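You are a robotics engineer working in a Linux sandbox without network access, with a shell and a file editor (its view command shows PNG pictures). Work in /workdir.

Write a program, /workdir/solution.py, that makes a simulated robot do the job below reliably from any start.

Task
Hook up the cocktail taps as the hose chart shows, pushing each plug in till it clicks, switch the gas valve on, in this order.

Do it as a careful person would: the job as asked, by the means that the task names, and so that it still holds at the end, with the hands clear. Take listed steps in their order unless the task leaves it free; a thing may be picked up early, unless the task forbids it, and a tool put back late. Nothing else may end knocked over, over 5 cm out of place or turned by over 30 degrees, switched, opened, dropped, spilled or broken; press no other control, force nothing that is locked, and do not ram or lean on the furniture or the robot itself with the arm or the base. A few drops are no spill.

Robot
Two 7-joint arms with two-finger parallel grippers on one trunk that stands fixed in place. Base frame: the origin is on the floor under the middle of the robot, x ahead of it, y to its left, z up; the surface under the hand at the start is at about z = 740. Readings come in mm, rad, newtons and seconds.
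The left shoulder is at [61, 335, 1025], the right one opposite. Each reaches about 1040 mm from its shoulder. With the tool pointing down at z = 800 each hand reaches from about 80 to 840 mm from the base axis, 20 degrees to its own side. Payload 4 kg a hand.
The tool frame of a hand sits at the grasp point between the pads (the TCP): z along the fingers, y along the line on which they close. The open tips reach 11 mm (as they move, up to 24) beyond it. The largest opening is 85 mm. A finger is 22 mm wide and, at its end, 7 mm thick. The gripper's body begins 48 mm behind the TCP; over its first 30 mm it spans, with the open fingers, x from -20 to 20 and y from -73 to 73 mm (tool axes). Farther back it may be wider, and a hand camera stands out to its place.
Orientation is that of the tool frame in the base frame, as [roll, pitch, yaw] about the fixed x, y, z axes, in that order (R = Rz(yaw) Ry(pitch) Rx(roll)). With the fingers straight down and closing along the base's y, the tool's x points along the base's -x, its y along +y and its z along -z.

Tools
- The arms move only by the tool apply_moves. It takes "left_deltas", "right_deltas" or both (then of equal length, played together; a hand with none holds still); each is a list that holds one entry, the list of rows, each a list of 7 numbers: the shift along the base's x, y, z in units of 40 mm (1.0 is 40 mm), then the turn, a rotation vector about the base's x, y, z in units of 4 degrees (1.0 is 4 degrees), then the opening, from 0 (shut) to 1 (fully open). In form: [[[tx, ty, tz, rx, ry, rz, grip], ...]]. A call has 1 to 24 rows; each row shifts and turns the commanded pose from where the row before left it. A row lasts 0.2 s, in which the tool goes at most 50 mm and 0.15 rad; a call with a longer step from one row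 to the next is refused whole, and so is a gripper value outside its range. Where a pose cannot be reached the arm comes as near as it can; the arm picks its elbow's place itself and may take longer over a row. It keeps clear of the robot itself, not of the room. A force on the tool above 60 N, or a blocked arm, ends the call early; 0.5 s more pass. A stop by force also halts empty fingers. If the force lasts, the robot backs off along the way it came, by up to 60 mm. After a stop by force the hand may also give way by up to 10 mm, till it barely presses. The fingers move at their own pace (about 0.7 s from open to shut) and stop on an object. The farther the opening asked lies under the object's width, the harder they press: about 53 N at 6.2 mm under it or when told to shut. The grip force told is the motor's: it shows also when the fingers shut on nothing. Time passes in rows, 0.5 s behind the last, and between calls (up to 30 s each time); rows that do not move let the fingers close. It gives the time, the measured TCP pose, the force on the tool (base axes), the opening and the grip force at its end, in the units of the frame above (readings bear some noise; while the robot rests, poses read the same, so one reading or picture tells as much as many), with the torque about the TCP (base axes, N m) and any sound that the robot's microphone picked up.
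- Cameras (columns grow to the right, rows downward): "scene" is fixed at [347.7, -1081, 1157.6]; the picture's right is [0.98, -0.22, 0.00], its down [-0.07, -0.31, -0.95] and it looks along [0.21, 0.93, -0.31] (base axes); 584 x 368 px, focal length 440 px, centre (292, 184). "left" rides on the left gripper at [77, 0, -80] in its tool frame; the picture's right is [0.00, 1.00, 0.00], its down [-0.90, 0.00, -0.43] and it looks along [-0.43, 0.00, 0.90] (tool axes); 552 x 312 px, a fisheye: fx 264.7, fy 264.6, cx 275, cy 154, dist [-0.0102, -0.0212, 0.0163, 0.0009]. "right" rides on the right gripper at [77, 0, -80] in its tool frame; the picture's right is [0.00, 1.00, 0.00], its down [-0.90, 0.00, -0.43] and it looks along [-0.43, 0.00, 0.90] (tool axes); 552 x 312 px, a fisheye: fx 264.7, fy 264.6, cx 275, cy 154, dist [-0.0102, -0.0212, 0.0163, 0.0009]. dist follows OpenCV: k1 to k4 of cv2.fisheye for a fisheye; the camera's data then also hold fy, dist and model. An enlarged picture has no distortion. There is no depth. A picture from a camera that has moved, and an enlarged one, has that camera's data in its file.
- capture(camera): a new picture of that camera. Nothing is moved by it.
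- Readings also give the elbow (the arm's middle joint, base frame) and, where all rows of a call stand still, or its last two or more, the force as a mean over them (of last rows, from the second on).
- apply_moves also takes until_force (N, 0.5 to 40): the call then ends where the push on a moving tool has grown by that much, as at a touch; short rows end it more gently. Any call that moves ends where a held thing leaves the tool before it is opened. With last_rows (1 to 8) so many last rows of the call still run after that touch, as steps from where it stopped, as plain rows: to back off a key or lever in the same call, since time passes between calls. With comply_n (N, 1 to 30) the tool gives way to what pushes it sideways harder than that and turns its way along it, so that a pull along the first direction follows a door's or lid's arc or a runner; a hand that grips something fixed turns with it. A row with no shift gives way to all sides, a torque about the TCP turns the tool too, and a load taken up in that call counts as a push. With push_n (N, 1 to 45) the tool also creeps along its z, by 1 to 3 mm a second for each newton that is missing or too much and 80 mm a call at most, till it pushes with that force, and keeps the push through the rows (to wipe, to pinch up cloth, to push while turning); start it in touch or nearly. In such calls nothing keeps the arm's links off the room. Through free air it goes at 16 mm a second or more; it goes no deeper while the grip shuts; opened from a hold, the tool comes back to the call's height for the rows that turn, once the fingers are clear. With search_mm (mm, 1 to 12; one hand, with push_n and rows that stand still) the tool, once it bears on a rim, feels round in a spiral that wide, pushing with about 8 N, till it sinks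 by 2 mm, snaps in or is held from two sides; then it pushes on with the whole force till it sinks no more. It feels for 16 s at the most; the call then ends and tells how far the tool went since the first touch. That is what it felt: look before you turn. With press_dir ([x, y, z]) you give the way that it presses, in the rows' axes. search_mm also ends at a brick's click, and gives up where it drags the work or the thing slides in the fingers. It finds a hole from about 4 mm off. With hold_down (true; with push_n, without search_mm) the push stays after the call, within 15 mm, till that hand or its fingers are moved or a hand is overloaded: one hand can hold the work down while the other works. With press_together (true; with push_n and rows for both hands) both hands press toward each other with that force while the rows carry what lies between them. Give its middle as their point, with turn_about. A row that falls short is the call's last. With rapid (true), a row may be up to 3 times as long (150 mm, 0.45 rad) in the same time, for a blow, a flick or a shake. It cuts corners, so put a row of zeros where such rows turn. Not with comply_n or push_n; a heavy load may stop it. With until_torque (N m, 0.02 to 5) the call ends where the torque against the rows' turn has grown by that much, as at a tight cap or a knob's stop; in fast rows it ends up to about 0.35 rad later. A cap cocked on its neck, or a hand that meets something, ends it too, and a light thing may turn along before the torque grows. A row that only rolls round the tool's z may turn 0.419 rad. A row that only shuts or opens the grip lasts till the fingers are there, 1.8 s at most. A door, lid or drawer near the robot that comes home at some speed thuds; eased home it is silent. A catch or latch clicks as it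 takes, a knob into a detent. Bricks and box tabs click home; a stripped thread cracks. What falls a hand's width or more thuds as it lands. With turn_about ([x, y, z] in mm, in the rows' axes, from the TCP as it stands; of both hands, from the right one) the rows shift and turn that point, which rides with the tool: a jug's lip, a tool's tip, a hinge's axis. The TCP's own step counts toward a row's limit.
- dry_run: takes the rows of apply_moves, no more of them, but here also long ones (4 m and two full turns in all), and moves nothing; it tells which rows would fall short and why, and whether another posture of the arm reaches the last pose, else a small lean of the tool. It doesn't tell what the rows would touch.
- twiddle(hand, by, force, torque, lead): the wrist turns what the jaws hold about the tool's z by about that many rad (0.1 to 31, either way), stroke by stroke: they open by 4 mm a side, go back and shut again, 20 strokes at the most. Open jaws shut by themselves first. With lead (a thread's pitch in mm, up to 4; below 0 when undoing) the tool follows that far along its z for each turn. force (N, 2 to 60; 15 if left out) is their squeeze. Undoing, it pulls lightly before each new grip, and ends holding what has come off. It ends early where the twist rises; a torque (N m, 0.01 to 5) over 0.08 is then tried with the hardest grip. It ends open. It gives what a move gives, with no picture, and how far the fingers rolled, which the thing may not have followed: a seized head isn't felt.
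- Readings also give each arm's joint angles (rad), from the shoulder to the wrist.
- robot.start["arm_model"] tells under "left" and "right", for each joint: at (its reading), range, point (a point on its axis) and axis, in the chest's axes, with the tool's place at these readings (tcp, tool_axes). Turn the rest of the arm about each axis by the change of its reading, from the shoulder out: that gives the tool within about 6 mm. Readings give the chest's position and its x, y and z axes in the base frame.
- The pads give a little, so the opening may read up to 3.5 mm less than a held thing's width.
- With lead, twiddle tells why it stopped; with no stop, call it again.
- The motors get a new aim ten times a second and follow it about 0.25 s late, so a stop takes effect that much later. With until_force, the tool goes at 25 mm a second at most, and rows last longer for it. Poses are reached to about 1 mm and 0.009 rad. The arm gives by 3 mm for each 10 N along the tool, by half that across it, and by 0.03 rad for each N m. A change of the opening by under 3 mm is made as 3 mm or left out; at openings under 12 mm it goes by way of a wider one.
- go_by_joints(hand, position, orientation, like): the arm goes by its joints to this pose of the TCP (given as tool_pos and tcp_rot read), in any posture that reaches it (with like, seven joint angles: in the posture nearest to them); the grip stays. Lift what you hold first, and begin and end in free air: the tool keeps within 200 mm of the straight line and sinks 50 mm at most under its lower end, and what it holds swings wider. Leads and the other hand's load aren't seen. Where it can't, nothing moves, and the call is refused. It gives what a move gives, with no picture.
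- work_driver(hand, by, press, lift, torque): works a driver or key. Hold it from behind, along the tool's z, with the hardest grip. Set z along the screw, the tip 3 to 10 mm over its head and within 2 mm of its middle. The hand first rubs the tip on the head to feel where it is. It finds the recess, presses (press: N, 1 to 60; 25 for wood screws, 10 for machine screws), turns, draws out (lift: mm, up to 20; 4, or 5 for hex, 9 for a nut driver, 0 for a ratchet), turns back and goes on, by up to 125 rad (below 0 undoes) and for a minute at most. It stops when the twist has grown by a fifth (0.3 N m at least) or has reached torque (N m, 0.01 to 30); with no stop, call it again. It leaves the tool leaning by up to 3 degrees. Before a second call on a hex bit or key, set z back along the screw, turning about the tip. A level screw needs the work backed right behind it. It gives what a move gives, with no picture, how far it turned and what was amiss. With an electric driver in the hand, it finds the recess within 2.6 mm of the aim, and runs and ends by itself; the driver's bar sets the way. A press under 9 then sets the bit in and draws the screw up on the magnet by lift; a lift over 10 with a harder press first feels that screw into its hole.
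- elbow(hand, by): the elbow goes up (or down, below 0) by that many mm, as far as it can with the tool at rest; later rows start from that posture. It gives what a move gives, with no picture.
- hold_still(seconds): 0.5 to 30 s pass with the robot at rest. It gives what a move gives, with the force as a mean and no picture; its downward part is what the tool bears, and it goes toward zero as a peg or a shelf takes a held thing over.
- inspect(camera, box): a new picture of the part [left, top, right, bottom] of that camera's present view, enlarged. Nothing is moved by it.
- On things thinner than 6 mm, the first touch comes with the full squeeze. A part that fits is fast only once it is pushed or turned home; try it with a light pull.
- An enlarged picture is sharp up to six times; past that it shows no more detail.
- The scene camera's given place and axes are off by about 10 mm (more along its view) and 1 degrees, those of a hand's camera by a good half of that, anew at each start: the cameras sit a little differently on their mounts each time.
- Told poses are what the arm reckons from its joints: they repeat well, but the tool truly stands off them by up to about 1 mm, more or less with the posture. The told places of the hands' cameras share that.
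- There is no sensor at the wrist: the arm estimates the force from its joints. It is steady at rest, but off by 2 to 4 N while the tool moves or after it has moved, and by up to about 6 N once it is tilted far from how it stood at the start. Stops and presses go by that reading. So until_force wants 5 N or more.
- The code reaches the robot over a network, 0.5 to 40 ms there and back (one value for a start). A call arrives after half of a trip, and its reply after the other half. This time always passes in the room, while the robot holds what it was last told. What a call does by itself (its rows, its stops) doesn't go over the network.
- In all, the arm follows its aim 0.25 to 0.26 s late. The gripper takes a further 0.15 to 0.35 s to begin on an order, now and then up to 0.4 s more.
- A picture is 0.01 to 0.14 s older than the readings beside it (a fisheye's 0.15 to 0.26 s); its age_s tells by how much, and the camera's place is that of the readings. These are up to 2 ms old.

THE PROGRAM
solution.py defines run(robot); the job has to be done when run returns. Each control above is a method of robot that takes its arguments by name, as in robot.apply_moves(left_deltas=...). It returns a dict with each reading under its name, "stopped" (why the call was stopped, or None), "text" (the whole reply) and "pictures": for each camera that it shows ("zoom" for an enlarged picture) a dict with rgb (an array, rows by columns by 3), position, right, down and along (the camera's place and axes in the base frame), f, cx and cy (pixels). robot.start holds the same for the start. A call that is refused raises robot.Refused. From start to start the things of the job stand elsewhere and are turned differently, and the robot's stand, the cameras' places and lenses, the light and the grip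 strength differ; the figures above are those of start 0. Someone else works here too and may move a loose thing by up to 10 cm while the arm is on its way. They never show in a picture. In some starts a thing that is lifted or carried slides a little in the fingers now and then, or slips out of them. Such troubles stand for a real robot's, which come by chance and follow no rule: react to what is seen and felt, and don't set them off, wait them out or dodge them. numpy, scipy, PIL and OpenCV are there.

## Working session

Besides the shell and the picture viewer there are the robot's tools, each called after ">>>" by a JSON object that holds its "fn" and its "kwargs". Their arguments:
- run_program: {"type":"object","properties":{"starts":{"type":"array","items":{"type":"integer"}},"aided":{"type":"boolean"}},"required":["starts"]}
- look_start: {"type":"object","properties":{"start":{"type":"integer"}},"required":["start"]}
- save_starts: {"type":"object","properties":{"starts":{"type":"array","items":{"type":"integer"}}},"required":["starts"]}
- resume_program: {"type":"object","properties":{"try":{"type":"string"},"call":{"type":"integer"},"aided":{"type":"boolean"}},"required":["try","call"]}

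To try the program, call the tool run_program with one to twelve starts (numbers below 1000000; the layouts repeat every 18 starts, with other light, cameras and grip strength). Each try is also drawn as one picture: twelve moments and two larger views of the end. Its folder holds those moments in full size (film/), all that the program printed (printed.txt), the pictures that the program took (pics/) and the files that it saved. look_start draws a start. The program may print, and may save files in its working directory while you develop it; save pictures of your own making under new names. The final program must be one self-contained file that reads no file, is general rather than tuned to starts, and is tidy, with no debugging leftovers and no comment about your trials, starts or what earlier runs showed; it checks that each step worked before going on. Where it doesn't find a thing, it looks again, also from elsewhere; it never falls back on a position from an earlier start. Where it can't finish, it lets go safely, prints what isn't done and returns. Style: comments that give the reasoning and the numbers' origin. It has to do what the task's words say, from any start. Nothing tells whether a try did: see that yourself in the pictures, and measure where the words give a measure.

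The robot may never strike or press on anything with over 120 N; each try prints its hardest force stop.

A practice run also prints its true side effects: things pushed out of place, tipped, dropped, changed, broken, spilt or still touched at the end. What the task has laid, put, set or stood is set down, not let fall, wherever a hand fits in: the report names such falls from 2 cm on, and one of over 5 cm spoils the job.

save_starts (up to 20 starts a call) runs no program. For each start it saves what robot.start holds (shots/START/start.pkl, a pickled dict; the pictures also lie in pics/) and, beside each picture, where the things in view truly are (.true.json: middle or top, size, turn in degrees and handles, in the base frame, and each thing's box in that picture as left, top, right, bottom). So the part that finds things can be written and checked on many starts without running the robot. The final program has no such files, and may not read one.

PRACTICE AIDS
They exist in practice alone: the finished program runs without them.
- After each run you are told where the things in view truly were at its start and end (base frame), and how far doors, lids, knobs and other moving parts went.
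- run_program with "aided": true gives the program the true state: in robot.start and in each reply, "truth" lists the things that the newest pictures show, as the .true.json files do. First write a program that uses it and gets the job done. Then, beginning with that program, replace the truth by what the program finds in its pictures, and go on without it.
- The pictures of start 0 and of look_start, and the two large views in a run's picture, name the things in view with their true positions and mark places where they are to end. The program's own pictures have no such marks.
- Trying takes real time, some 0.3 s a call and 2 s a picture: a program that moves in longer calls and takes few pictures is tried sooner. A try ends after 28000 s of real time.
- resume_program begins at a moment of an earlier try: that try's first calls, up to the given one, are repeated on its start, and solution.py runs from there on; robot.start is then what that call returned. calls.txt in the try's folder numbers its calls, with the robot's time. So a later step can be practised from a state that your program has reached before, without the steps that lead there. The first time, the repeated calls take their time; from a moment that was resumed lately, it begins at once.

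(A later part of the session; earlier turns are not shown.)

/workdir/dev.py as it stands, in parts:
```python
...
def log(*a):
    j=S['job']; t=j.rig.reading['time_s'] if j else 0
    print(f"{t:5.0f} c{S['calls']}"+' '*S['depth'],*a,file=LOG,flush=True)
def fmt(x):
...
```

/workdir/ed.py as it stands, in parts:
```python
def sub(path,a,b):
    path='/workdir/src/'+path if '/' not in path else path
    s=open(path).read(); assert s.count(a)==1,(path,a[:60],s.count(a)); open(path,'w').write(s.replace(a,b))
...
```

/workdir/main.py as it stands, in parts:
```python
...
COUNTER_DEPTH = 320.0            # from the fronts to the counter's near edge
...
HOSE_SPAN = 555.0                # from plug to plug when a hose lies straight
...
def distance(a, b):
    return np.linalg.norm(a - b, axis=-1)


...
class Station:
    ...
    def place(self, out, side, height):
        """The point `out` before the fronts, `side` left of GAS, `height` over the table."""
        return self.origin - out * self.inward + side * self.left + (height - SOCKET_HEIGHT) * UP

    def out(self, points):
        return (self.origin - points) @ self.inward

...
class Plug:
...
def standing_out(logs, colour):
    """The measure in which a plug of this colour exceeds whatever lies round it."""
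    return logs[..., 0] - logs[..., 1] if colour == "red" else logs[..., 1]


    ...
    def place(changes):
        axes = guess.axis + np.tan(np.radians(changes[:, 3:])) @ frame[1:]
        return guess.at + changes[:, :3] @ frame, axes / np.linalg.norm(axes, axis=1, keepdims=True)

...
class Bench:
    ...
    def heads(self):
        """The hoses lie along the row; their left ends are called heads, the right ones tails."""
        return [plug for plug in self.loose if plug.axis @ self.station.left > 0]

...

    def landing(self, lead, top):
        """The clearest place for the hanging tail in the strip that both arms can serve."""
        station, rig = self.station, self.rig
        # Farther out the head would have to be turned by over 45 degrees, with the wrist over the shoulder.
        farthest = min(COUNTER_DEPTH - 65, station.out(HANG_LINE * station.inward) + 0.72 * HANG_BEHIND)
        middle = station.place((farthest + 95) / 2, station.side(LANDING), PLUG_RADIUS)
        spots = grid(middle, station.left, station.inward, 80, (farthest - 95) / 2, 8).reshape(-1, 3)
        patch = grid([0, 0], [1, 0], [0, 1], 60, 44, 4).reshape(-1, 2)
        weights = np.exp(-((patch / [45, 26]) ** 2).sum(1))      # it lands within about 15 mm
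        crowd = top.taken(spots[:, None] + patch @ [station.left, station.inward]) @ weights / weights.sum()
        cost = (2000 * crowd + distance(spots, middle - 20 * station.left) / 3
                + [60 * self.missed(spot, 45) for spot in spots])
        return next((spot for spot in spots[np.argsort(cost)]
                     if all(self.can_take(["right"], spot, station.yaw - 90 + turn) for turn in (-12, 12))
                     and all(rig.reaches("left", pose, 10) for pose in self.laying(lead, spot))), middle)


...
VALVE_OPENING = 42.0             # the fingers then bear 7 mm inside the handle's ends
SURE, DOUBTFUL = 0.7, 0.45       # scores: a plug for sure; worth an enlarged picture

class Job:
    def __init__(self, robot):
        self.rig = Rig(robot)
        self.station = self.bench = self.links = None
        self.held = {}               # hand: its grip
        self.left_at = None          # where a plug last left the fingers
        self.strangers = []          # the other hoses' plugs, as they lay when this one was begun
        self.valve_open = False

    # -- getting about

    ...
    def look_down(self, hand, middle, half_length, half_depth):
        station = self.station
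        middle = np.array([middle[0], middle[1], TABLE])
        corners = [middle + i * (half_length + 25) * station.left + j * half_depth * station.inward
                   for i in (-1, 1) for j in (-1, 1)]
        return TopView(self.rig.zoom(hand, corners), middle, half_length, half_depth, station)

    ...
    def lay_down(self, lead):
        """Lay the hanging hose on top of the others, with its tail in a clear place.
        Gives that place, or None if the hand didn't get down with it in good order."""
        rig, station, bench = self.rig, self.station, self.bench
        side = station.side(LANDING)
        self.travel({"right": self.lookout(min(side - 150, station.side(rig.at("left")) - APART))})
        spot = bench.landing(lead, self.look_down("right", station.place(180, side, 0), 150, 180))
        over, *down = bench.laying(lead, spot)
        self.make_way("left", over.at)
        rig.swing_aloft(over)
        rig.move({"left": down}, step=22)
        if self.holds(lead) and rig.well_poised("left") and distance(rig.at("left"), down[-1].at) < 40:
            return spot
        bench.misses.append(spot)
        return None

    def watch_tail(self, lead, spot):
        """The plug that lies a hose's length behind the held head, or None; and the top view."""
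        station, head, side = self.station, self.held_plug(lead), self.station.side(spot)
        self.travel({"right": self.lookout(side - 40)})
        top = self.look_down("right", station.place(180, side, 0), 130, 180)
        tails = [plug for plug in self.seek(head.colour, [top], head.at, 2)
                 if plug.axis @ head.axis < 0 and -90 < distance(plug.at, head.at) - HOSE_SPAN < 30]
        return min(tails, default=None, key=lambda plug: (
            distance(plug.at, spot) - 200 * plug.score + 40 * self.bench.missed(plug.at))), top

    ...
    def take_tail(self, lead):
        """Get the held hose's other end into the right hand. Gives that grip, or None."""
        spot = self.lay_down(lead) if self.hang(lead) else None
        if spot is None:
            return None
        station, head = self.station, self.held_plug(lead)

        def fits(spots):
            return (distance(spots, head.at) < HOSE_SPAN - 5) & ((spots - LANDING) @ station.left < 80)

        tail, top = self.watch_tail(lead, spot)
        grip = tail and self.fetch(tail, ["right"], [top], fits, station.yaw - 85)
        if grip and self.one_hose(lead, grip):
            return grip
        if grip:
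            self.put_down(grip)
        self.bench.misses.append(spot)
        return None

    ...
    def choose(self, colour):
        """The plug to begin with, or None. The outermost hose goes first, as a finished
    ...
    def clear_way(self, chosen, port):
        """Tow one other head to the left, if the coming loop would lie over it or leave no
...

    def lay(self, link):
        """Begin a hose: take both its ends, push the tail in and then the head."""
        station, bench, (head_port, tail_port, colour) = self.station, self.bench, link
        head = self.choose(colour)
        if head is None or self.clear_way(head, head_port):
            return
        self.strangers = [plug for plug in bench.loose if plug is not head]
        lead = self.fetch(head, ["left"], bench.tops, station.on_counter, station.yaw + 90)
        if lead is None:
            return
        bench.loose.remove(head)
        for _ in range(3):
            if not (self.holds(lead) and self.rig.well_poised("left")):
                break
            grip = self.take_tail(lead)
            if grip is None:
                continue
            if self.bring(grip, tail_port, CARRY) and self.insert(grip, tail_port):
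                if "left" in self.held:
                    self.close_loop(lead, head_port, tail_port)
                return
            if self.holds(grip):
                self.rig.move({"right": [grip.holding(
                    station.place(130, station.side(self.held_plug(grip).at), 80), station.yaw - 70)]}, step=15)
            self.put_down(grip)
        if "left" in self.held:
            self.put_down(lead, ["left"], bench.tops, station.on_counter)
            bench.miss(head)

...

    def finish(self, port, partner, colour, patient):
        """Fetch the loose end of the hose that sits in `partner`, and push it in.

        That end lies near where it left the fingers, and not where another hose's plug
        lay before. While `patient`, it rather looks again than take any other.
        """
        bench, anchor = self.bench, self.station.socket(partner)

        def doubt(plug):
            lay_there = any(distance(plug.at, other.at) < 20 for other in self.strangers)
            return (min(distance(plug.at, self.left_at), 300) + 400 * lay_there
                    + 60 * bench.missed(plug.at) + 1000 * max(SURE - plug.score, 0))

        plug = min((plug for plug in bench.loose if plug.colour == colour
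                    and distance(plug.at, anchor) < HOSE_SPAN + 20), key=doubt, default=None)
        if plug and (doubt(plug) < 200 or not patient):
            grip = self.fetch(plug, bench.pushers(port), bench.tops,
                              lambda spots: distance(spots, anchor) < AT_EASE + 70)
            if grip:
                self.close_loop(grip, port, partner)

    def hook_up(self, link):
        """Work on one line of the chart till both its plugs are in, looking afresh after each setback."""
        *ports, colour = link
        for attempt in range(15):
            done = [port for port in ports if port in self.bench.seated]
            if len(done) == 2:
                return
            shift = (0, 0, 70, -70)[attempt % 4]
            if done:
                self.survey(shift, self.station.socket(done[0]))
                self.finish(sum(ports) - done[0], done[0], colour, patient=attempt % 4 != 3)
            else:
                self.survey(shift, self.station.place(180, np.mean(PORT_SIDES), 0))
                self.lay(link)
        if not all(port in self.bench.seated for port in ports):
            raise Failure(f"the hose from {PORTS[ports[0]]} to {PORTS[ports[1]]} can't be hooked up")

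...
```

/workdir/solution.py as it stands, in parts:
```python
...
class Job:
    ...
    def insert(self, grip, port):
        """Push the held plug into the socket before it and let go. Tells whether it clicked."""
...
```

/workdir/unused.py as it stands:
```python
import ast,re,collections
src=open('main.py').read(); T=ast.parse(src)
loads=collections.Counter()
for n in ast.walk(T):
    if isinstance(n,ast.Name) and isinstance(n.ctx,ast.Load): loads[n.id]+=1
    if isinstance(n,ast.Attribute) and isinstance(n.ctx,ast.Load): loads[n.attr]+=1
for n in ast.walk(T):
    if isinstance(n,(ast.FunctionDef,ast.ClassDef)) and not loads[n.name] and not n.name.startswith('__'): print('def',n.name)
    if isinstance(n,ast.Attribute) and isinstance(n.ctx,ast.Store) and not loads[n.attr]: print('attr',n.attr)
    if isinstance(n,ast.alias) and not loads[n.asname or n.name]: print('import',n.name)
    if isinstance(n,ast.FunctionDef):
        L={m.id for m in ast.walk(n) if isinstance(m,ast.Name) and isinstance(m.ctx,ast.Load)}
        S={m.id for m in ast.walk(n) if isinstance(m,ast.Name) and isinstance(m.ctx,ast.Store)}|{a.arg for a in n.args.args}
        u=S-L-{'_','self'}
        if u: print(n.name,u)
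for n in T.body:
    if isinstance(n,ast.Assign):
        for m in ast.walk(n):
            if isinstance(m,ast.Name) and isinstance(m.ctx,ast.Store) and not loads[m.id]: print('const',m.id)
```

```bash
cd /workdir && sed -n 1,40p src/e_plugs.py; echo ...; sed -n 150,269p src/e_plugs.py; cat ed.py; cat build.sh
```

```text
# ---------------------------------------------------------------------------- plugs

@dataclass(eq=False)
class Plug:
    """A plug: the middle of its body, the way its nipple points, and how well it was seen."""
    colour: str
    at: np.ndarray
    axis: np.ndarray
    score: float = 0.0

    @property
    def yaw(self):
        return math.degrees(math.atan2(self.axis[1], self.axis[0]))

    @property
    def pitch(self):
        return math.degrees(math.asin(self.axis[2]))


def standing_out(logs, colour):
    """The measure in which a plug of this colour exceeds whatever lies round it."""
    return logs[..., 0] - logs[..., 1] if colour == "red" else logs[..., 1]


def firmness(contrast):
    """From 0 to 1 for an edge: a faint one in the sun must count nearly as a strong one."""
    contrast = np.maximum(contrast, 0)
    return contrast / (contrast + 0.12)


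ANY, COLOURED, LIGHTER = range(3)        # how an edge's inner side differs from its outer one


def open_edges(slant):
    """Points on the edges of a plug in plain view, three to an edge, from close-ups of it.

    `slant` is the cotangent of the angle between the axis and the line of sight. A point
    is (along, across, toward the camera, outward along, outward across). Each edge comes
    with its weight and its kind of contrast.
    """
...
    near, far = (fit_edges(view, guess, view.tool_axes[:, 1], held_edges, (4, 2, 3, 2.5, 7), (0.8, 0.45, 0.25),
                           list(itertools.product(alongs, (-0.8, 0, 0.8), ups, [0], pitches)))
                 for alongs, ups, pitches in ((range(-3, 4), (-2, 0, 2), range(-6, 7, 3)),
                                              (range(-9, 10), range(-4, 15, 2), range(-18, 19, 3))))
    return far if far.score > near.score + 0.06 else near


def trail(view, plug):
    """From 0 to 1: how clearly a hose leads away from the plug's ferrule."""
    clearness = []
    for turn in range(-40, 41, 10):
        way, side = heading(plug.yaw + 180 + turn), heading(plug.yaw + 90 + turn)
        places = grid(plug.at - FERRULE * plug.axis + 13.5 * way, side, way, 7, 10.5, 3.5)
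        values = standing_out(log_colour(view.sample(places)), plug.colour)
        ridge = values[:, 2] - values[:, [0, 4]].mean(1)
        clearness.append(np.exp(np.log(firmness(ridge - 0.08) + 0.1).mean()) - 0.1)
    return max(clearness)


def fit_lying(view, guess):
    """Fit a plug on the table. Its two ends look much alike, so it is taken to point
    against the guess only on clear evidence. Two hoses that cross have a plug's outline
    too, so the score is marked down if the body is patchy or duller than its hose."""
    fits = [fit_level(view, Plug(guess.colour, guess.at, way * guess.axis), 4, 3, 8) for way in (1, -1)]
    forward, backward = (fit.score + 0.3 * trail(view, fit) for fit in fits)
    plug = fits[1] if backward > forward + 0.14 else fits[0]
    plug.score = max(fit.score for fit in fits)
    side = unit(np.cross(plug.axis, plug.at - view.position))
    body = log_colour(view.sample(grid(plug.at, plug.axis, side, 10, 5, 2.5)))
    around = log_colour(view.sample(grid(plug.at, plug.axis, side, 40, 24, 4.0)))
    if (np.median(standing_out(body, "red")) > 0.45) != (plug.colour == "red"):
        plug.score = 0.0
    body, around = standing_out(body, plug.colour), standing_out(around, plug.colour)
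    patchy = np.median(np.ptp(body, axis=0)) - 0.25
    dull = np.percentile(around, 90) - np.median(body)
    plug.score -= 0.15 * max(patchy, 0) + 0.3 * max(dull, 0)
    return plug


class TopView:
    """A view cast on the plane of the lying plugs' axes, one pixel to the millimetre."""

    def __init__(self, view, middle, half_length, half_depth, station):
        self.view = view
        self.axes = np.array([-station.left, -station.inward])
        self.places = grid([middle[0], middle[1], TABLE + PLUG_RADIUS], *self.axes,
                           half_length, half_depth, 1.0)
        self.seen = view.shows(self.places, 8) & station.on_counter(self.places, -40)
        self.logs = cv2.GaussianBlur(log_colour(view.sample(self.places)), (0, 0), 0.9)
        self.clutter = self._clutter()

    def _cells(self, points):
        uv = np.rint((np.asarray(points) - self.places[0, 0]) @ self.axes.T).astype(int)
        inside = np.clip(uv, 0, np.array(self.seen.shape[::-1]) - 1)
        return (inside[..., 1], inside[..., 0]), (inside == uv).all(-1)

    def covers(self, points):
        cells, inside = self._cells(points)
        return inside & self.seen[cells]

    def taken(self, points):
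        """Whether a hose or plug is seen at these places."""
        return self.covers(points) & self.clutter[self._cells(points)[0]]

    def _clutter(self):
        # Hoses are both narrow and lighter than most of what lies round them; a patch of
        # sun is only the latter, a strip of table between two shadows only the former.
        light = self.logs[..., 0].copy()
        narrow = cv2.morphologyEx(light, cv2.MORPH_TOPHAT, disc(15))
        lighter = light - cv2.medianBlur((light * 44 + 0.5).astype(np.uint8), 61) / 44
        peak = cv2.dilate(narrow, disc(7))
        burnt_out = light > log_colour(245)
        white = (narrow > np.maximum(0.14, 0.5 * peak)) & ((lighter > 0.14) | burnt_out)
        white |= burnt_out & (narrow > 0.06)
        red = standing_out(self.logs, "red")
        mask = (white | (red - np.median(red) > 0.45)).astype(np.uint8)
        return cv2.morphologyEx(mask, cv2.MORPH_OPEN, disc(3)) > 0

    def plugs(self, colour, most, behind):
        """Plugs of this colour, the best seen first: oblongs of a body's size are sought
        in all places and directions, and the `most` best are then fitted. They are
        expected to point away from the place `behind`."""
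        rim, (height, width) = 24, self.seen.shape
        padded = np.pad(standing_out(self.logs, colour), rim, mode="edge")

        def read(yaw, along, across):
            u, v = np.rint(self.axes @ (along * heading(yaw) + across * heading(yaw + 90))).astype(int)
            return padded[rim + v:rim + v + height:2, rim + u:rim + u + width:2]

        yaws, oblong = np.arange(0.0, 180.0, 7.5), []
        for yaw in yaws:
            total = 0
            for i, j in itertools.product((-1, 1), repeat=2):
                flank = sum(read(yaw, a * i, 5.5 * j) - read(yaw, a * i, 10.5 * j) for a in (3, 11)) / 2
                corner = read(yaw, 11 * i, 5.5 * j) - read(yaw, 21 * i, 6.5 * j)
                total = total + np.log(firmness(flank) + 0.1) + np.log(firmness(corner) + 0.1)
            oblong.append(np.exp(total / 8) - 0.1)
        best, yaw_at = np.max(oblong, 0) * self.seen[::2, ::2], yaws[np.argmax(oblong, 0)]
        places, found = self.places[::2, ::2], []
        for _ in range(most):
            at = np.unravel_index(best.argmax(), best.shape)
            if best[at] < 0.2:
                break
            best[np.linalg.norm(places - places[at], axis=-1) < 13] = 0
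            axis = heading(yaw_at[at])
            axis *= math.copysign(1, axis @ (places[at] - behind))
            found.append(fit_lying(self.view, Plug(colour, places[at], axis)))
        return distinct(found)


def distinct(plugs):
    """Of plugs that lie in one another's place, keep the best seen."""
    kept = []
    for plug in sorted(plugs, key=lambda plug: -plug.score):
        if all(abs((plug.at - k.at) @ k.axis) > 28 or np.linalg.norm(np.cross(plug.at - k.at, k.axis)) > 11
               for k in kept):
            kept.append(plug)
    return kept


def sub(path,a,b):
    path='/workdir/src/'+path if '/' not in path else path
    s=open(path).read(); assert s.count(a)==1,(path,a[:60],s.count(a)); open(path,'w').write(s.replace(a,b))
def between(path,a,b,new):
    path='/workdir/src/'+path; s=open(path).read(); i=s.index(a); j=s.index(b,i); open(path,'w').write(s[:i]+new+s[j:])
#!/bin/sh
cd /workdir; cat src/*.py > main.py; python3 -c "import main"
```

```bash
cd /workdir && cat src/a_head.py; ls runs | tail -8; cat lgs.sh; cat solution_dev.py
```

```text
"""Hook up the cocktail taps as the hose chart shows, then open the gas valve.

Plan
  1. Find the row of units by their coloured labels and read the chart.
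  2. Find the ten sockets, and with them and the fingers calibrate both hand cameras.
  3. For each line of the chart: the left hand takes a hose of that colour by one plug,
     lifts it out of the heap and lays it down on top, so that its other plug lies free
     and is known. The right hand takes that one, and both are pushed in till they click.
  4. Look that all plugs sit, and only then turn the valve.

Lengths are in mm, angles in degrees, places in the base frame, unless said otherwise.
"""
import itertools
import math
from dataclasses import dataclass

import cv2
import numpy as np
from scipy.optimize import least_squares
from scipy.spatial.transform import Rotation

TABLE = 740.0                    # the surface under the hands, from the task's description
UP = np.array([0.0, 0.0, 1.0])

# The equipment's own dimensions, measured in calibrated pictures of it.
PORTS = ("GAS A", "GAS B", "SOUR GAS", "SOUR OUT", "HIGHBALL GAS", "HIGHBALL OUT",
         "CHILLER IN", "CHILLER OUT", "TAPS 1", "TAPS 2")
UNIT_PITCH = 170.0               # from the middle of one unit to the next
PORT_SIDES = [-UNIT_PITCH * k + beside for k in range(5) for beside in (30, -30)]
SOCKET_HEIGHT = 55.0             # over the table
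LABEL_HEIGHT = 95.5              # middle of the 112 x 26 label strip over the table
FRONT = (124.0, 114.0)           # width and height of a unit's front
COUNTER_DEPTH = 320.0            # from the fronts to the counter's near edge
COUNTER_ENDS = (310.0, -990.0)   # its ends, to the left of the middle of GAS
HOLE_RADIUS = 4.2
PLUG_RADIUS = 8.0
BODY_HALF = 16.0                 # half the length of a plug's coloured body
FERRULE = 23.7                   # from the middle of the body back to where the hose begins
TIP = 31.0                       # from the middle of the body to the tip of the steel nipple
HANDLE_PLACE = (-35.5, 0.0, 136.0)     # the valve's T-handle on GAS: out, side, height
HANDLE_HALF = (30.0, 6.0)        # half its length and thickness
HOSE_SPAN = 555.0                # from plug to plug when a hose lies straight


class Failure(Exception):
    """The job cannot go on; the text says why."""


def unit(v):
    return np.asarray(v, float) / np.linalg.norm(v)


def heading(yaw):
    return np.array([math.cos(math.radians(yaw)), math.sin(math.radians(yaw)), 0.0])


def distance(a, b):
    return np.linalg.norm(a - b, axis=-1)


def wrap(angle):
    return (angle + 180.0) % 360.0 - 180.0


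032_start691085
032_start72030
032_start771472
032_start89058
032_start972421
033_start114633
033_start635750
033_start771472
#!/bin/bash
# short log: ./lgs.sh run t0 t1
python3 lg.py "$@" | grep -v "^[0-9]* hook_up" | sed -E 's/[0-9]+ sw y[-0-9]+ r[-0-9]+ \[[^]]*\] \| //g; s/[0-9]+ H \| //g; s/(lay_down v[0-9]+) \(([0-9]+)\.[0-9],(-?[0-9]+)\.[0-9],[78]\.[0-9]\) \([^)]*\) \[[^]]*\]/\1 \2,\3/g'
import sys; sys.path.insert(0,'/workdir')
import dev
def run(robot): dev.run(robot)
```

```bash
cd /workdir && cat > e1.py <<'EOF'
from ed import *
sub('e_plugs.py','''    if (np.median(standing_out(body, "red")) > 0.45) != (plug.colour == "red"):
''','''    # Glare can bleach most of a red body, so its reddest fifth decides the colour.
    if (np.percentile(standing_out(body, "red"), 80) > 0.35) != (plug.colour == "red"):
''')
sub('h_bench.py','''    def landing(self, lead, top):
        """The clearest place for the hanging tail in the strip that both arms can serve."""
''','''    def landing(self, lead, top, overshoot):
        """The clearest place for the hanging tail in the strip that both arms can serve.
        It must stay on the counter if it comes down farther out by `overshoot`."""
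''')
sub('h_bench.py','''        farthest = min(COUNTER_DEPTH - 65, station.out''','''        farthest = min(COUNTER_DEPTH - 65 - overshoot, station.out''')
sub('i_job.py','''SURE, DOUBTFUL =''','''OVERSHOOT = 75.0                 # a hose that was turned end for end throws its tail so far outward
SURE, DOUBTFUL =''')
sub('i_job.py','''        self.valve_open = False

''','''        self.overshoot = 0.0         # how much farther out than aimed this one's tail may come down
        self.valve_open = False

''')
sub('i_job.py','''        spot = bench.landing(lead, self.look_down("right", station.place(180, side, 0), 150, 180))
''','''        top = self.look_down("right", station.place(180, side, 0), 150, 180)
        spot = bench.landing(lead, top, self.overshoot)
''')
sub('i_job.py','''-90 < distance(plug.at, head.at) - HOSE_SPAN < 30]''','''-160 < distance(plug.at, head.at) - HOSE_SPAN < 30]''')
sub('i_job.py','''        tail, top = self.watch_tail(lead, spot)
''','''        tail, top = self.watch_tail(lead, spot)
        # A tail that isn't seen may hang over the edge, and would drag a released hose off the counter.
        self.overshoot = np.clip(station.out(tail.at) - station.out(spot), 0, OVERSHOOT) if tail else OVERSHOOT
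''')
sub('i_job.py','''    def lay(self, link):
        """Begin a hose: take both its ends, push the tail in and then the head."""
        station, bench, (head_port, tail_port, colour) = self.station, self.bench, link
        head = self.choose(colour)
        if head is None or self.clear_way(head, head_port):
            return
        self.strangers = [plug for plug in bench.loose if plug is not head]
''','''    def lay(self, link, patient):
        """Begin a hose: take both its ends, push the tail in and then the head.
        While `patient`, it rather looks again than turn a hose end for end."""
        station, bench, (head_port, tail_port, colour) = self.station, self.bench, link
        head = self.choose(colour)
        backward = head not in bench.heads()
        if head is None or (backward and patient) or self.clear_way(head, head_port):
            return
        self.strangers = [plug for plug in bench.loose if plug is not head]
        self.overshoot = OVERSHOOT * backward
''')
sub('i_job.py','''            shift = (0, 0, 70, -70)[attempt % 4]
''','''            shift, patient = (0, 0, 70, -70)[attempt % 4], attempt % 4 != 3
''')
sub('i_job.py','''colour, patient=attempt % 4 != 3)''','''colour, patient)''')
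sub('i_job.py','''                self.lay(link)
''','''                self.lay(link, patient)
''')
EOF
python3 e1.py && ./build.sh && python3 unused.py; awk 'length>120' main.py; cat dev.py; grep -n "landing\|\.lay\b" mock.py dev.py
```

```text
import re, pickle, time, sys, numpy as np, cv2, traceback
import main
from main import *
def true_plugs(T):
    out=[]; hoses=[t for t in T if 'hose' in t['name']]
    for t in T:
        if 'plug' not in t['name']: continue
        c=np.array(t['centre']); best=(1e9,None,None)
        for k,h in enumerate(hoses):
            if h['name'][0]!=t['name'][0]: continue
            for e in h['corners'][:2]:
                d=abs(np.linalg.norm(c-e)-25.5)
                if d<best[0]: best=(d,np.array(e),tuple(h['centre']))
        if best[0]>3: yaw=None
        else:
            d=c-best[1]; yaw=np.degrees(np.arctan2(d[1],d[0]))
            e=(t['yaw']+90-yaw+90)%180-90
            if abs(e)<4: yaw+=e
        out.append(dict(colour=t['name'].split()[0],c=c,yaw=yaw,hose=best[2]))
    return out
S={'n':0,'calls':0,'job':None,'depth':0}
LOG=None
def log(*a):
    j=S['job']; t=j.rig.reading['time_s'] if j else 0
    print(f"{t:5.0f} c{S['calls']}"+' '*S['depth'],*a,file=LOG,flush=True)
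def fmt(x):
    st=S['job'].station if S['job'] else None
    if isinstance(x,Plug):
        if x.at is None: return f"<{x.colour[0]} ?>"
        o,s=st.out(x.at),st.side(x.at); return f"<{x.colour[0]} {o:.0f},{s:.0f} y{x.yaw:.0f} s{x.score:.2f}>"
    if isinstance(x,Grip): return f"[{x.hand} a{x.along} o{x.opening} {'firm' if x.firm else 'tow'} r{x.pose.roll:.0f} c{x.cost:.0f}]"
    if isinstance(x,TopView): return 'top'
    if isinstance(x,np.ndarray):
        if x.shape==(3,) and st is not None and x[2]>500: return '(%.1f,%.1f,%.1f)'%(st.out(x),st.side(x),x[2]-740)
        return str(x.round(1))
    if isinstance(x,(list,tuple)): return '('+' '.join(fmt(y) for y in x)+')'
    if callable(x): return ''
    if isinstance(x,float): return f'{x:.1f}'
    return str(x)
def hook(robot,save=True):
    """Log what the program does and save every view it takes."""
    global LOG; LOG=open('log.txt','w')
    for name in ('capture','inspect','apply_moves','go_by_joints','hold_still','elbow','dry_run'):
        def wrapf(f,name):
            def g(**k):
                S['calls']+=1
                try: r=f(**k)
                except robot.Refused as e: log('REFUSED',name,str(e)[:150]); raise
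                if 'truth' in r: S['truth']=r['truth']
                extra=[l for l in r['text'].split('\n') if l and not l.startswith(('left_','right_','chest','time_s','stops so far')) and not l.startswith(('left joints allow','right joints allow')) and name not in('capture','inspect')]
                extra=[re.sub(r'; the commanded pose.*|\(the readings are.*?\)','',l).replace('the force on the tool changed by as much as was asked','TOUCH').replace('stopped in row ','r')[:170] for l in extra]
                if extra: log('!',*extra,*[f"{h} F{r[h+'_ft_force']} g{r[h+'_finger_gap']}" for h in HANDS if h+'_deltas' in k])
                if any('reach' in l or 'block' in l or 'short' in l for l in extra): log('  joints',*[np.round(r[h+'_joint angles'],1) for h in HANDS],*[fmt(np.array(r[h+'_tool_pos'])) for h in HANDS])
                return r
            return g
        setattr(robot,name,wrapf(getattr(robot,name),name))
    for name in ('capture','zoom'):
        def wrapv(f):
            def g(self,hand,*a,**k):
                v=f(self,hand,*a,**k); S['n']+=1
                fr=sys._getframe(1); tag=fr.f_code.co_name
                if tag=='look_down':
                    while tag in('look_down','<listcomp>'): fr=fr.f_back; tag=fr.f_code.co_name
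                p=dict(v.picture); p.update(tcp=v.tcp,R=v.tool_axes,mount=self.mount[hand],truth=S.get('truth'),hand=hand,gap=self.gap(hand),time=self.reading['time_s'],station=(S['job'].station.origin,S['job'].station.yaw) if S['job'].station else None)
                ok,buf=cv2.imencode('.jpg',p.pop('rgb'),[1,97]); p['jpg']=buf
                if save: pickle.dump(p,open(f"v{S['n']:03d}_{tag.replace('_','')}_{hand}.pkl",'wb'))
                return v
            return g
        setattr(Rig,name,wrapv(getattr(Rig,name)))
    def trace(cls,name,before=True,after=None):
        f=getattr(cls,name,None)
        if f is None: return
        def g(self,*a,**k):
            if isinstance(self,Job): S['job']=self
            if before: log(name,*map(fmt,a)); S['depth']+=1
            try: r=f(self,*a,**k)
            finally:
                if before: S['depth']-=1
            if after: log(name,'->',after(self,a,r))
            return r
        setattr(cls,name,g)
    res=lambda s,a,r: fmt(r)
    trace(Job,'find_units',False,lambda s,a,r:s.station); trace(Job,'read_links',False,lambda s,a,r:s.links)
    trace(Job,'calibrate',False,lambda s,a,r:f"{s.station.origin.round(1)} {s.station.yaw:.2f} {[s.rig.mount[h][0].round(1) for h in HANDS]}")
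    trace(Job,'survey',False,lambda s,a,r:f"v{S['n']} "+' '.join(map(fmt,s.bench.loose)))
    trace(Job,'choose',False,res); trace(Job,'poise'); trace(Job,'rake'); trace(Job,'hook_up'); trace(Job,'finish')
    trace(Job,'clear_way',False,res)
    trace(Job,'look_closely',False,lambda s,a,r:f"v{S['n']} {fmt(r)} {fmt(a[1])}")
    trace(Job,'descend',False,lambda s,a,r:f"{r:.1f} {fmt(s.rig.at(a[0]))}")
    trace(Job,'close_on',False,lambda s,a,r:f"{fmt(a[0])} {r} gap {s.rig.gap(a[0].hand)}")
    trace(Job,'put_down',False,lambda s,a,r:fmt(a[0].plug))
    def J(s,h): return ''.join(str(np.round(s.rig.reading[h+'_joint angles'],1).tolist()).split())
    trace(Job,'hang',False,lambda s,a,r:f"{r} {fmt(s.held_plug(a[0]).at)} g{s.rig.gap('left')} {J(s,'left')}")
    trace(Job,'lay_down',False,lambda s,a,r:f"v{S['n']} {fmt(r)} {fmt(s.held_plug(a[0]).at)} {J(s,'left')}")
    trace(Job,'watch_tail',False,lambda s,a,r:f"v{S['n']} {fmt(r[0])}")
    trace(Job,'one_hose',False,res)
    trace(Job,'bring',False,lambda s,a,r:f"{a[0].hand} {fmt(a[1:])} {r} "+' '.join(f"{h[0]}F{s.rig.force(h)}" for h in HANDS))
    trace(Job,'insert',False,lambda s,a,r:f"{a[1]} {r}")
    trace(Job,'sight_held',False,lambda s,a,r:f"v{S['n']} mid {a[0].middle.round(1)} tilt {np.degrees(np.arctan2(a[0].axis[2],-a[0].axis[0])):.1f} gap {s.rig.gap(a[0].hand)} sock {(r-a[1]).round(1)}")
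    trace(Job,'push_home',False,lambda s,a,r:f"{r} {fmt(s.held_plug(s.held[a[0]]).at)}")
    for n in ('look_at_port','look_at_valve','turn_valve','check'): trace(Job,n,False,lambda s,a,r:f"v{S['n']} {fmt(a)} {fmt(r)}")
    JJ=lambda s,h:''.join(str(np.round(s.reading[h+'_joint angles'],1).tolist()).split())
    trace(Rig,'swing_aloft',False,lambda s,a,r:f"{fmt(s.at('left'))} y{a[0].yaw:.0f} r{a[0].roll:.0f} {JJ(s,'left')}")
    trace(Rig,'brace',False,lambda s,a,r:f"{JJ(s,a[0])} {s.reading[a[0]+'_elbow']}")
    pl=Rig.play
    def play(self,rows,**k):
        r=pl(self,rows,**k)
        if sys._getframe(1).f_code.co_name=='press': S.setdefault('F',[]).append(round(-self.force(next(iter(rows)))[0]))
        return r
    Rig.play=play
    trace(Rig,'press',False,lambda s,a,r:f"{a[0][0]} {S.pop('F',None)}")
    mv=Rig.move
    def move(self,paths,*a,**k):
        r=mv(self,paths,*a,**k); fr=sys._getframe(1).f_code.co_name
        if not r and not self.reading['stopped']: log('SHORT',fr,*[f"{h} {fmt(self.at(h))} want {fmt(p[-1].at)} {np.round(self.reading[h+'_joint angles'],1).tolist()}" for h,p in paths.items()])
        return r
    Rig.move=move
    sh=Rig.shift
    def shift(self,hand,by,**k):
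        r=sh(self,hand,by,**k); j=S['job']
        if sys._getframe(1).f_code.co_name=='one_hose' and 'until_force' in k: log('span %.1f'%distance(*[j.held_plug(g).at for g in j.held.values()]),self.force('right'))
        return r
    Rig.shift=shift
    g=Job.calibrate
    def calib(self):
        g(self)
        pickle.dump(dict(station=self.station,mount=self.rig.mount,links=self.links,lens=self.rig.lens,shoulder=self.rig.shoulder,start={k:v for k,v in robot.start.items() if k in('arm_model','pictures')}),open('state.pkl','wb'))
    Job.calibrate=calib
def run(robot,patch=None):
    hook(robot); t=time.time()
    if patch: patch()
    try: main.run(robot)
    except Exception: traceback.print_exc(file=LOG); traceback.print_exc(limit=-2)
    j=S['job']; print('seated',sorted(j.bench.seated) if j.bench else None,'real',round(time.time()-t)); LOG.close()
```

```bash
cd /workdir && (time ./py mock.py "range(18)" 0 1) 2>&1 | tail -24 | cut -c1-160
```

```text
All hoses are in and the gas is on.
8 ok 593 near 418
All hoses are in and the gas is on.
9 ok 632 near 418
All hoses are in and the gas is on.
10 ok 631 near 418
All hoses are in and the gas is on.
11 ok 632 near 418
All hoses are in and the gas is on.
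12 ok 620 near 418
All hoses are in and the gas is on.
13 ok 607 near 418
All hoses are in and the gas is on.
14 ok 642 near 417
All hoses are in and the gas is on.
15 ok 613 near 417
All hoses are in and the gas is on.
16 ok 632 near 418
All hoses are in and the gas is on.
17 ok 608 near 418

real	1m5.663s
user	1m4.981s
sys	0m0.189s
```

```bash
cd /workdir && cp solution_dev.py solution.py
```

```text
(no output)
```

>>> {"fn": "run_program", "kwargs": {"starts": [635750], "aided": true}}

```text
start 635750: the program ran to its end; ended at 790 s after 421 calls; force stops 0; side effects: none; picture: runs/034_start635750/film.png
truly, at the start (base frame, mm): red hose middle [514.0, 153.0, 744.0]; red plug middle [517.0, 431.0, 748.0], turned -1.0 degrees; red plug middle [512.0, -124.0, 748.0], turned -1.0 degrees; red hose middle [562.0, 64.0, 744.0]; red plug middle [578.0, 341.0, 748.0], turned -4.0 degrees; red plug middle [545.0, -213.0, 748.0], turned -4.0 degrees; white hose middle [474.0, -1.0, 744.0]; white plug middle [469.0, 276.0, 748.0], turned 1.0 degrees; white plug middle [479.0, -279.0, 748.0], turned -18.0 degrees; white hose middle [404.0, -27.0, 744.0]; white plug middle [403.0, 251.0, 748.0], turned 0.0 degrees; white plug middle [404.0, -304.0, 748.0], turned -20.0 degrees; white hose middle [356.0, 51.0, 744.0]; white plug middle [381.0, 327.0, 748.0], turned -5.0 degrees; white plug middle [330.0, -226.0, 748.0], turned -26.0 degrees; gas valve middle [656.0, 340.0, 876.0], turned to 0.0 degrees (shut 0.0, open 90.0)
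truly, at the end (base frame, mm): red hose middle [468.0, 289.0, 767.0]; red plug middle [607.0, 370.0, 795.0], turned -93.0 degrees; red plug middle [607.0, 200.0, 795.0], turned -90.0 degrees; red hose middle [478.0, 172.0, 769.0]; red plug middle [607.0, 310.0, 795.0], turned -90.0 degrees; red plug middle [607.0, 30.0, 795.0], turned -91.0 degrees; white hose middle [478.0, 0.0, 768.0]; white plug middle [607.0, 140.0, 795.0], turned -91.0 degrees; white plug middle [607.0, -140.0, 795.0], turned -94.0 degrees; white hose middle [464.0, -253.0, 771.0]; white plug middle [607.0, -200.0, 795.0], turned -91.0 degrees; white plug middle [607.0, -310.0, 795.0], turned 90.0 degrees; white hose middle [490.0, -201.0, 767.0]; white plug middle [607.0, -30.0, 795.0], turned -89.0 degrees; white plug middle [607.0, -370.0, 795.0], turned 92.0 degrees; gas valve middle [656.0, 340.0, 876.0], turned to 90.0 degrees (shut 0.0, open 90.0)
truly, parts that move: gas valve turns from 0 (shut) to 90 (open) degrees: 0 at the start, 0 to 90 on the way, 90 at the end
All hoses are in and the gas is on.
seated [0, 1, 2, 3, 4, 5, 6, 7, 8, 9] real 2654
```

```bash
cd /workdir && cp main031.py solution.py && ls runs | tail -2
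```

```text
033_start771472
034_start635750
```

```bash
cd /workdir && ./lgs.sh 034_start635750 0 900 | cut -c1-260 | tail -42; uptime; nproc
```

```text
28 poise L | 45 calibrate
51 survey v17 <r 109,-461> <r 75,-550 y-93> <r 103,87> <r 42,-3 y87> <w 141,-615 y-88> <w 238,-17 y85> <w 216,-641 y-89> <w 217,-93> <w 150,-67 y88> <w 289,-563 y-98> | 68 cl [L firm r0 c1] T 16.0 | 99 REFUSED go_by_joints it found no way there; nothing moved 
179 survey v30 <r 75,-550 y-93> <r 108,-461> <r 102,87> <r 41,-2 y86> <w 216,-92 y92> <w 216,-642 y-89> <w 140,-615 y-87> <w 150,-67 y88> | 195 cl [L firm r0 c1] T 16.0 | 242 lay_down v32 199,-212 | 245 wt v34 <w 193,-211 y-91 s0.65> | 257 cl [R firm r0 c2] T 
309 survey v46 <r 108,-461 y-91> <r 103,87 y89> <r 42,-3 y87> <r 74,-550 y-93 s0.58> <w 140,-615 y-86> <w 150,-67 y88> | 326 cl [L tow r-16 c32] T 15.1 | 339 put_down <r 151,90> | 339 clear_way True
343 survey v59 <r 70,-450 y-85> <r 102,87> <r 108,-461 y-91> <r 152,92 y98 s0.67> <w 151,-67 y88> <w 140,-615 y-84> | 360 cl [L a30 o18 tow r0 c29] T 7.9 | 367 put_down <w 189,-60 y90 s0.65> | 376 cl [L firm r0 c1] T 16.0 | 421 lay_down v62 175,-244 | 424 wt v
486 survey v77 <r 103,87> <r 71,-449 y-85> <r 108,-461 y-90 s0.60> <r 152,91 y98 s0.68> | 500 cl [L firm r0 c1] T 15.1 | 545 lay_down v79 191,-180 | 548 wt v80 <r 203,-179 y-93> | 560 cl [R a-6 o23 firm r0 c12] T 15.1 | 585 Pr24 | 606 Pl23
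612 survey v88 <r 102,88 y89> <r 108,-461 y-91> | 626 cl [L firm r0 c2] T 16.0 | 678 lay_down v90 255,-236 | 681 wt v91 <r 247,-237 y-94> | 693 cl [R firm r0 c2] T 15.7 | 715 Pr13 | 728 sight_held v94 mid [-1.8 0.3 17.7] tilt 4.7 gap 15.7 sock [-0. 0.2 0. ] | 
 14:22:11 up 1 day,  3:49,  0 users,  load average: 0.08, 0.02, 0.00
2
```

```bash
cd /workdir && cat > solution_rev.py <<'EOF'
import sys; sys.path.insert(0,'/workdir')
import dev, main
def patch():
    J=main.Job; ch=J.choose; tt=J.take_tail; done=set()
    def choose(self,colour):
        n=len(self.bench.seated)
        if n in (4,8) and n not in done:
            heads=self.bench.heads()
            c=[p for p in self.bench.loose if p.colour==colour and p not in heads]
            r=max(c,key=lambda p:p.score,default=None); dev.log('FORCED',dev.fmt(r)); return r
        return ch(self,colour)
    def take_tail(self,lead):
        done.add(len(self.bench.seated)); r=tt(self,lead); dev.log('overshoot',self.overshoot); return r
    J.choose=choose; J.take_tail=take_tail
def run(robot): dev.run(robot,patch)
EOF
cp solution_rev.py solution.py
```

```text
(no output)
```

>>> {"fn": "run_program", "kwargs": {"starts": [635750,3,7,12], "aided": true}}

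```text
start 635750: the program ran to its end; ended at 474 s after 355 calls; force stops 0; side effects: none; picture: runs/035_start635750/film.png
truly, at the start (base frame, mm): red hose middle [514.0, 153.0, 744.0]; red plug middle [517.0, 431.0, 748.0], turned -1.0 degrees; red plug middle [512.0, -124.0, 748.0], turned -1.0 degrees; red hose middle [562.0, 64.0, 744.0]; red plug middle [578.0, 341.0, 748.0], turned -4.0 degrees; red plug middle [545.0, -213.0, 748.0], turned -4.0 degrees; white hose middle [474.0, -1.0, 744.0]; white plug middle [469.0, 276.0, 748.0], turned 1.0 degrees; white plug middle [479.0, -279.0, 748.0], turned -18.0 degrees; white hose middle [404.0, -27.0, 744.0]; white plug middle [403.0, 251.0, 748.0], turned 0.0 degrees; white plug middle [404.0, -304.0, 748.0], turned -20.0 degrees; white hose middle [356.0, 51.0, 744.0]; white plug middle [381.0, 327.0, 748.0], turned -5.0 degrees; white plug middle [330.0, -226.0, 748.0], turned -26.0 degrees; gas valve middle [656.0, 340.0, 876.0], turned to 0.0 degrees (shut 0.0, open 90.0)
truly, at the end (base frame, mm): red hose middle [514.0, 153.0, 744.0]; red plug middle [517.0, 431.0, 748.0], turned -1.0 degrees; red plug middle [512.0, -124.0, 748.0], turned -1.0 degrees; red hose middle [511.0, 162.0, 746.0]; red plug middle [466.0, 435.0, 748.0], turned 7.0 degrees; red plug middle [549.0, -113.0, 748.0], turned -175.0 degrees; white hose middle [443.0, -73.0, 748.0]; white plug middle [473.0, 199.0, 748.0], turned 0.0 degrees; white plug middle [449.0, -266.0, 755.0], turned -66.0 degrees; white hose middle [465.0, -250.0, 769.0]; white plug middle [608.0, -200.0, 795.0], turned -90.0 degrees; white plug middle [608.0, -310.0, 795.0], turned -92.0 degrees; white hose middle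 [491.0, -200.0, 765.0]; white plug middle [607.0, -30.0, 795.0], turned -88.0 degrees; white plug middle [607.0, -369.0, 795.0], turned -97.0 degrees; gas valve middle [656.0, 340.0, 876.0], turned to 0.0 degrees (shut 0.0, open 90.0)
truly, parts that move: gas valve turns from 0 (shut) to 90 (open) degrees: 0 at the start, 0 to 0 on the way, 0 at the end
Stopped: the hose from SOUR OUT to CHILLER IN can't be hooked up
Not done: plug into GAS A, plug into GAS B, plug into SOUR GAS, plug into SOUR OUT, plug into HIGHBALL GAS, plug into CHILLER IN, gas valve on
seated [5, 7, 8, 9] real 1373

start 3: the program ran to its end; ended at 514 s after 307 calls; force stops 0; side effects: none; picture: runs/035_start3/film.png
truly, at the start (base frame, mm): red hose middle [512.0, 61.0, 745.0]; red plug middle [479.0, 337.0, 748.0], turned 2.0 degrees; red plug middle [564.0, -211.0, 753.0], turned 173.0 degrees; red hose middle [562.0, -166.0, 744.0]; red plug middle [582.0, 111.0, 748.0], turned -5.0 degrees; red plug middle [543.0, -443.0, 748.0], turned -5.0 degrees; white hose middle [531.0, -71.0, 745.0]; white plug middle [577.0, 203.0, 748.0], turned 170.0 degrees; white plug middle [490.0, -346.0, 748.0], turned -10.0 degrees; white hose middle [423.0, -251.0, 744.0]; white plug middle [414.0, 25.0, 748.0], turned -7.0 degrees; white plug middle [460.0, -526.0, 748.0], turned -170.0 degrees; white hose middle [372.0, 15.0, 744.0]; white plug middle [411.0, 289.0, 748.0], turned -8.0 degrees; white plug middle [338.0, -261.0, 748.0], turned -9.0 degrees; gas valve middle [656.0, 240.0, 876.0], turned to 0.0 degrees (shut 0.0, open 90.0)
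truly, at the end (base frame, mm): red hose middle [501.0, 61.0, 744.0]; red plug middle [479.0, 337.0, 748.0], turned 3.0 degrees; red plug middle [554.0, -211.0, 748.0], turned -167.0 degrees; red hose middle [543.0, 58.0, 744.0]; red plug middle [527.0, 334.0, 748.0], turned 0.0 degrees; red plug middle [572.0, -218.0, 748.0], turned 7.0 degrees; white hose middle [462.0, -129.0, 748.0]; white plug middle [506.0, 137.0, 748.0], turned 0.0 degrees; white plug middle [440.0, -311.0, 754.0], turned -112.0 degrees; white hose middle [464.0, -351.0, 774.0]; white plug middle [607.0, -300.0, 795.0], turned -90.0 degrees; white plug middle [608.0, -410.0, 795.0], turned 139.0 degrees; white hose middle [491.0, -297.0, 766.0]; white plug middle [608.0, -130.0, 795.0], turned -75.0 degrees; white plug middle [608.0, -469.0, 795.0], turned -161.0 degrees; gas valve middle [656.0, 240.0, 876.0], turned to 0.0 degrees (shut 0.0, open 90.0)
truly, parts that move: gas valve turns from 0 (shut) to 90 (open) degrees: 0 at the start, 0 to 0 on the way, 0 at the end
Stopped: the hose from SOUR OUT to CHILLER IN can't be hooked up
Not done: plug into GAS A, plug into GAS B, plug into SOUR GAS, plug into SOUR OUT, plug into HIGHBALL GAS, plug into CHILLER IN, gas valve on
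seated [5, 7, 8, 9] real 1429

start 7: the program ran to its end; ended at 765 s after 424 calls; force stops 0; side effects: none; picture: runs/035_start7/film.png
truly, at the start (base frame, mm): red hose middle [518.0, 130.0, 744.0]; red plug middle [512.0, 408.0, 748.0], turned 1.0 degrees; red plug middle [524.0, -147.0, 748.0], turned 0.0 degrees; red hose middle [443.0, -111.0, 744.0]; red plug middle [389.0, 161.0, 748.0], turned 11.0 degrees; red plug middle [496.0, -383.0, 748.0], turned 10.0 degrees; white hose middle [385.0, 2.0, 744.0]; white plug middle [343.0, 276.0, 748.0], turned 9.0 degrees; white plug middle [427.0, -272.0, 748.0], turned -11.0 degrees; white hose middle [368.0, -130.0, 744.0]; white plug middle [333.0, 145.0, 748.0], turned 7.0 degrees; white plug middle [402.0, -406.0, 748.0], turned -13.0 degrees; white hose middle [295.0, -2.0, 744.0]; white plug middle [289.0, 275.0, 748.0], turned 1.0 degrees; white plug middle [300.0, -280.0, 748.0], turned -19.0 degrees; gas valve middle [606.0, 290.0, 876.0], turned to 0.0 degrees (shut 0.0, open 90.0)
truly, at the end (base frame, mm): red hose middle [410.0, 21.0, 747.0]; red plug middle [487.0, 283.0, 748.0], turned -12.0 degrees; red plug middle [422.0, -163.0, 749.0], turned -29.0 degrees; red hose middle [428.0, 122.0, 767.0]; red plug middle [557.0, 260.0, 795.0], turned -90.0 degrees; red plug middle [557.0, -20.0, 795.0], turned -92.0 degrees; white hose middle [450.0, -231.0, 773.0]; white plug middle [557.0, -81.0, 795.0], turned -81.0 degrees; white plug middle [557.0, -419.0, 795.0], turned -94.0 degrees; white hose middle [436.0, -77.0, 766.0]; white plug middle [557.0, -190.0, 795.0], turned -89.0 degrees; white plug middle [557.0, 90.0, 795.0], turned -92.0 degrees; white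 hose middle [415.0, -299.0, 770.0]; white plug middle [557.0, -250.0, 795.0], turned -92.0 degrees; white plug middle [557.0, -360.0, 795.0], turned -90.0 degrees; gas valve middle [606.0, 290.0, 876.0], turned to 0.0 degrees (shut 0.0, open 90.0)
truly, parts that move: gas valve turns from 0 (shut) to 90 (open) degrees: 0 at the start, 0 to 0 on the way, 0 at the end
Stopped: the hose from GAS A to SOUR GAS can't be hooked up
Not done: plug into GAS A, plug into SOUR GAS, gas valve on
seated [1, 3, 4, 5, 6, 7, 8, 9] real 2459

start 12: the program ran to its end; ended at 1230 s after 461 calls; force stops 0; side effects: dr plug2a on the floor; dr plug2b on the floor; picture: runs/035_start12/film.png
truly, at the start (base frame, mm): red hose middle [432.0, -20.0, 744.0]; red plug middle [415.0, 255.0, 748.0], turned 5.0 degrees; red plug middle [388.0, -289.0, 748.0], turned -23.0 degrees; red hose middle [492.0, -264.0, 746.0]; red plug middle [520.0, 12.0, 748.0], turned -179.0 degrees; red plug middle [456.0, -539.0, 747.0], turned -6.0 degrees; white hose middle [481.0, -97.0, 745.0]; white plug middle [451.0, 178.0, 748.0], turned -177.0 degrees; white plug middle [528.0, -371.0, 748.0], turned 10.0 degrees; white hose middle [335.0, -254.0, 744.0]; white plug middle [285.0, 18.0, 748.0], turned 14.0 degrees; white plug middle [353.0, -531.0, 748.0], turned -1.0 degrees; white hose middle [341.0, -180.0, 746.0]; white plug middle [373.0, 95.0, 748.0], turned -2.0 degrees; white plug middle [282.0, -452.0, 748.0], turned 167.0 degrees; gas valve middle [606.0, 190.0, 876.0], turned to 0.0 degrees (shut 0.0, open 90.0)
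truly, at the end (base frame, mm): red hose middle [429.0, -22.0, 744.0]; red plug middle [390.0, 250.0, 748.0], turned -162.0 degrees; red plug middle [399.0, -294.0, 748.0], turned -17.0 degrees; red hose middle [482.0, -6.0, 744.0]; red plug middle [439.0, 260.0, 748.0], turned -155.0 degrees; red plug middle [426.0, -271.0, 748.0], turned -24.0 degrees; white hose middle [330.0, 638.0, 7.0]; white plug middle [245.0, 664.0, 7.0], turned 30.0 degrees; white plug middle [222.0, 649.0, 8.0], turned 173.0 degrees; white hose middle [440.0, -349.0, 767.0]; white plug middle [557.0, -180.0, 795.0], turned -87.0 degrees; white plug middle [558.0, -519.0, 795.0], turned 103.0 degrees; white hose middle [428.0, -364.0, 770.0]; white plug middle [557.0, -349.0, 795.0], turned -91.0 degrees; white plug middle [557.0, -459.0, 795.0], turned 94.0 degrees; gas valve middle [606.0, 190.0, 876.0], turned to 0.0 degrees (shut 0.0, open 90.0)
truly, parts that move: gas valve turns from 0 (shut) to 90 (open) degrees: 0 at the start, 0 to 0 on the way, 0 at the end
Stopped: the hose from SOUR OUT to CHILLER IN can't be hooked up
Not done: plug into GAS A, plug into GAS B, plug into SOUR GAS, plug into SOUR OUT, plug into HIGHBALL GAS, plug into CHILLER IN, gas valve on
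seated [5, 7, 8, 9] real 4285
```

```bash
cd /workdir && cp main031.py solution.py && ls runs | tail -4
```

```text
035_start12
035_start3
035_start635750
035_start7
```

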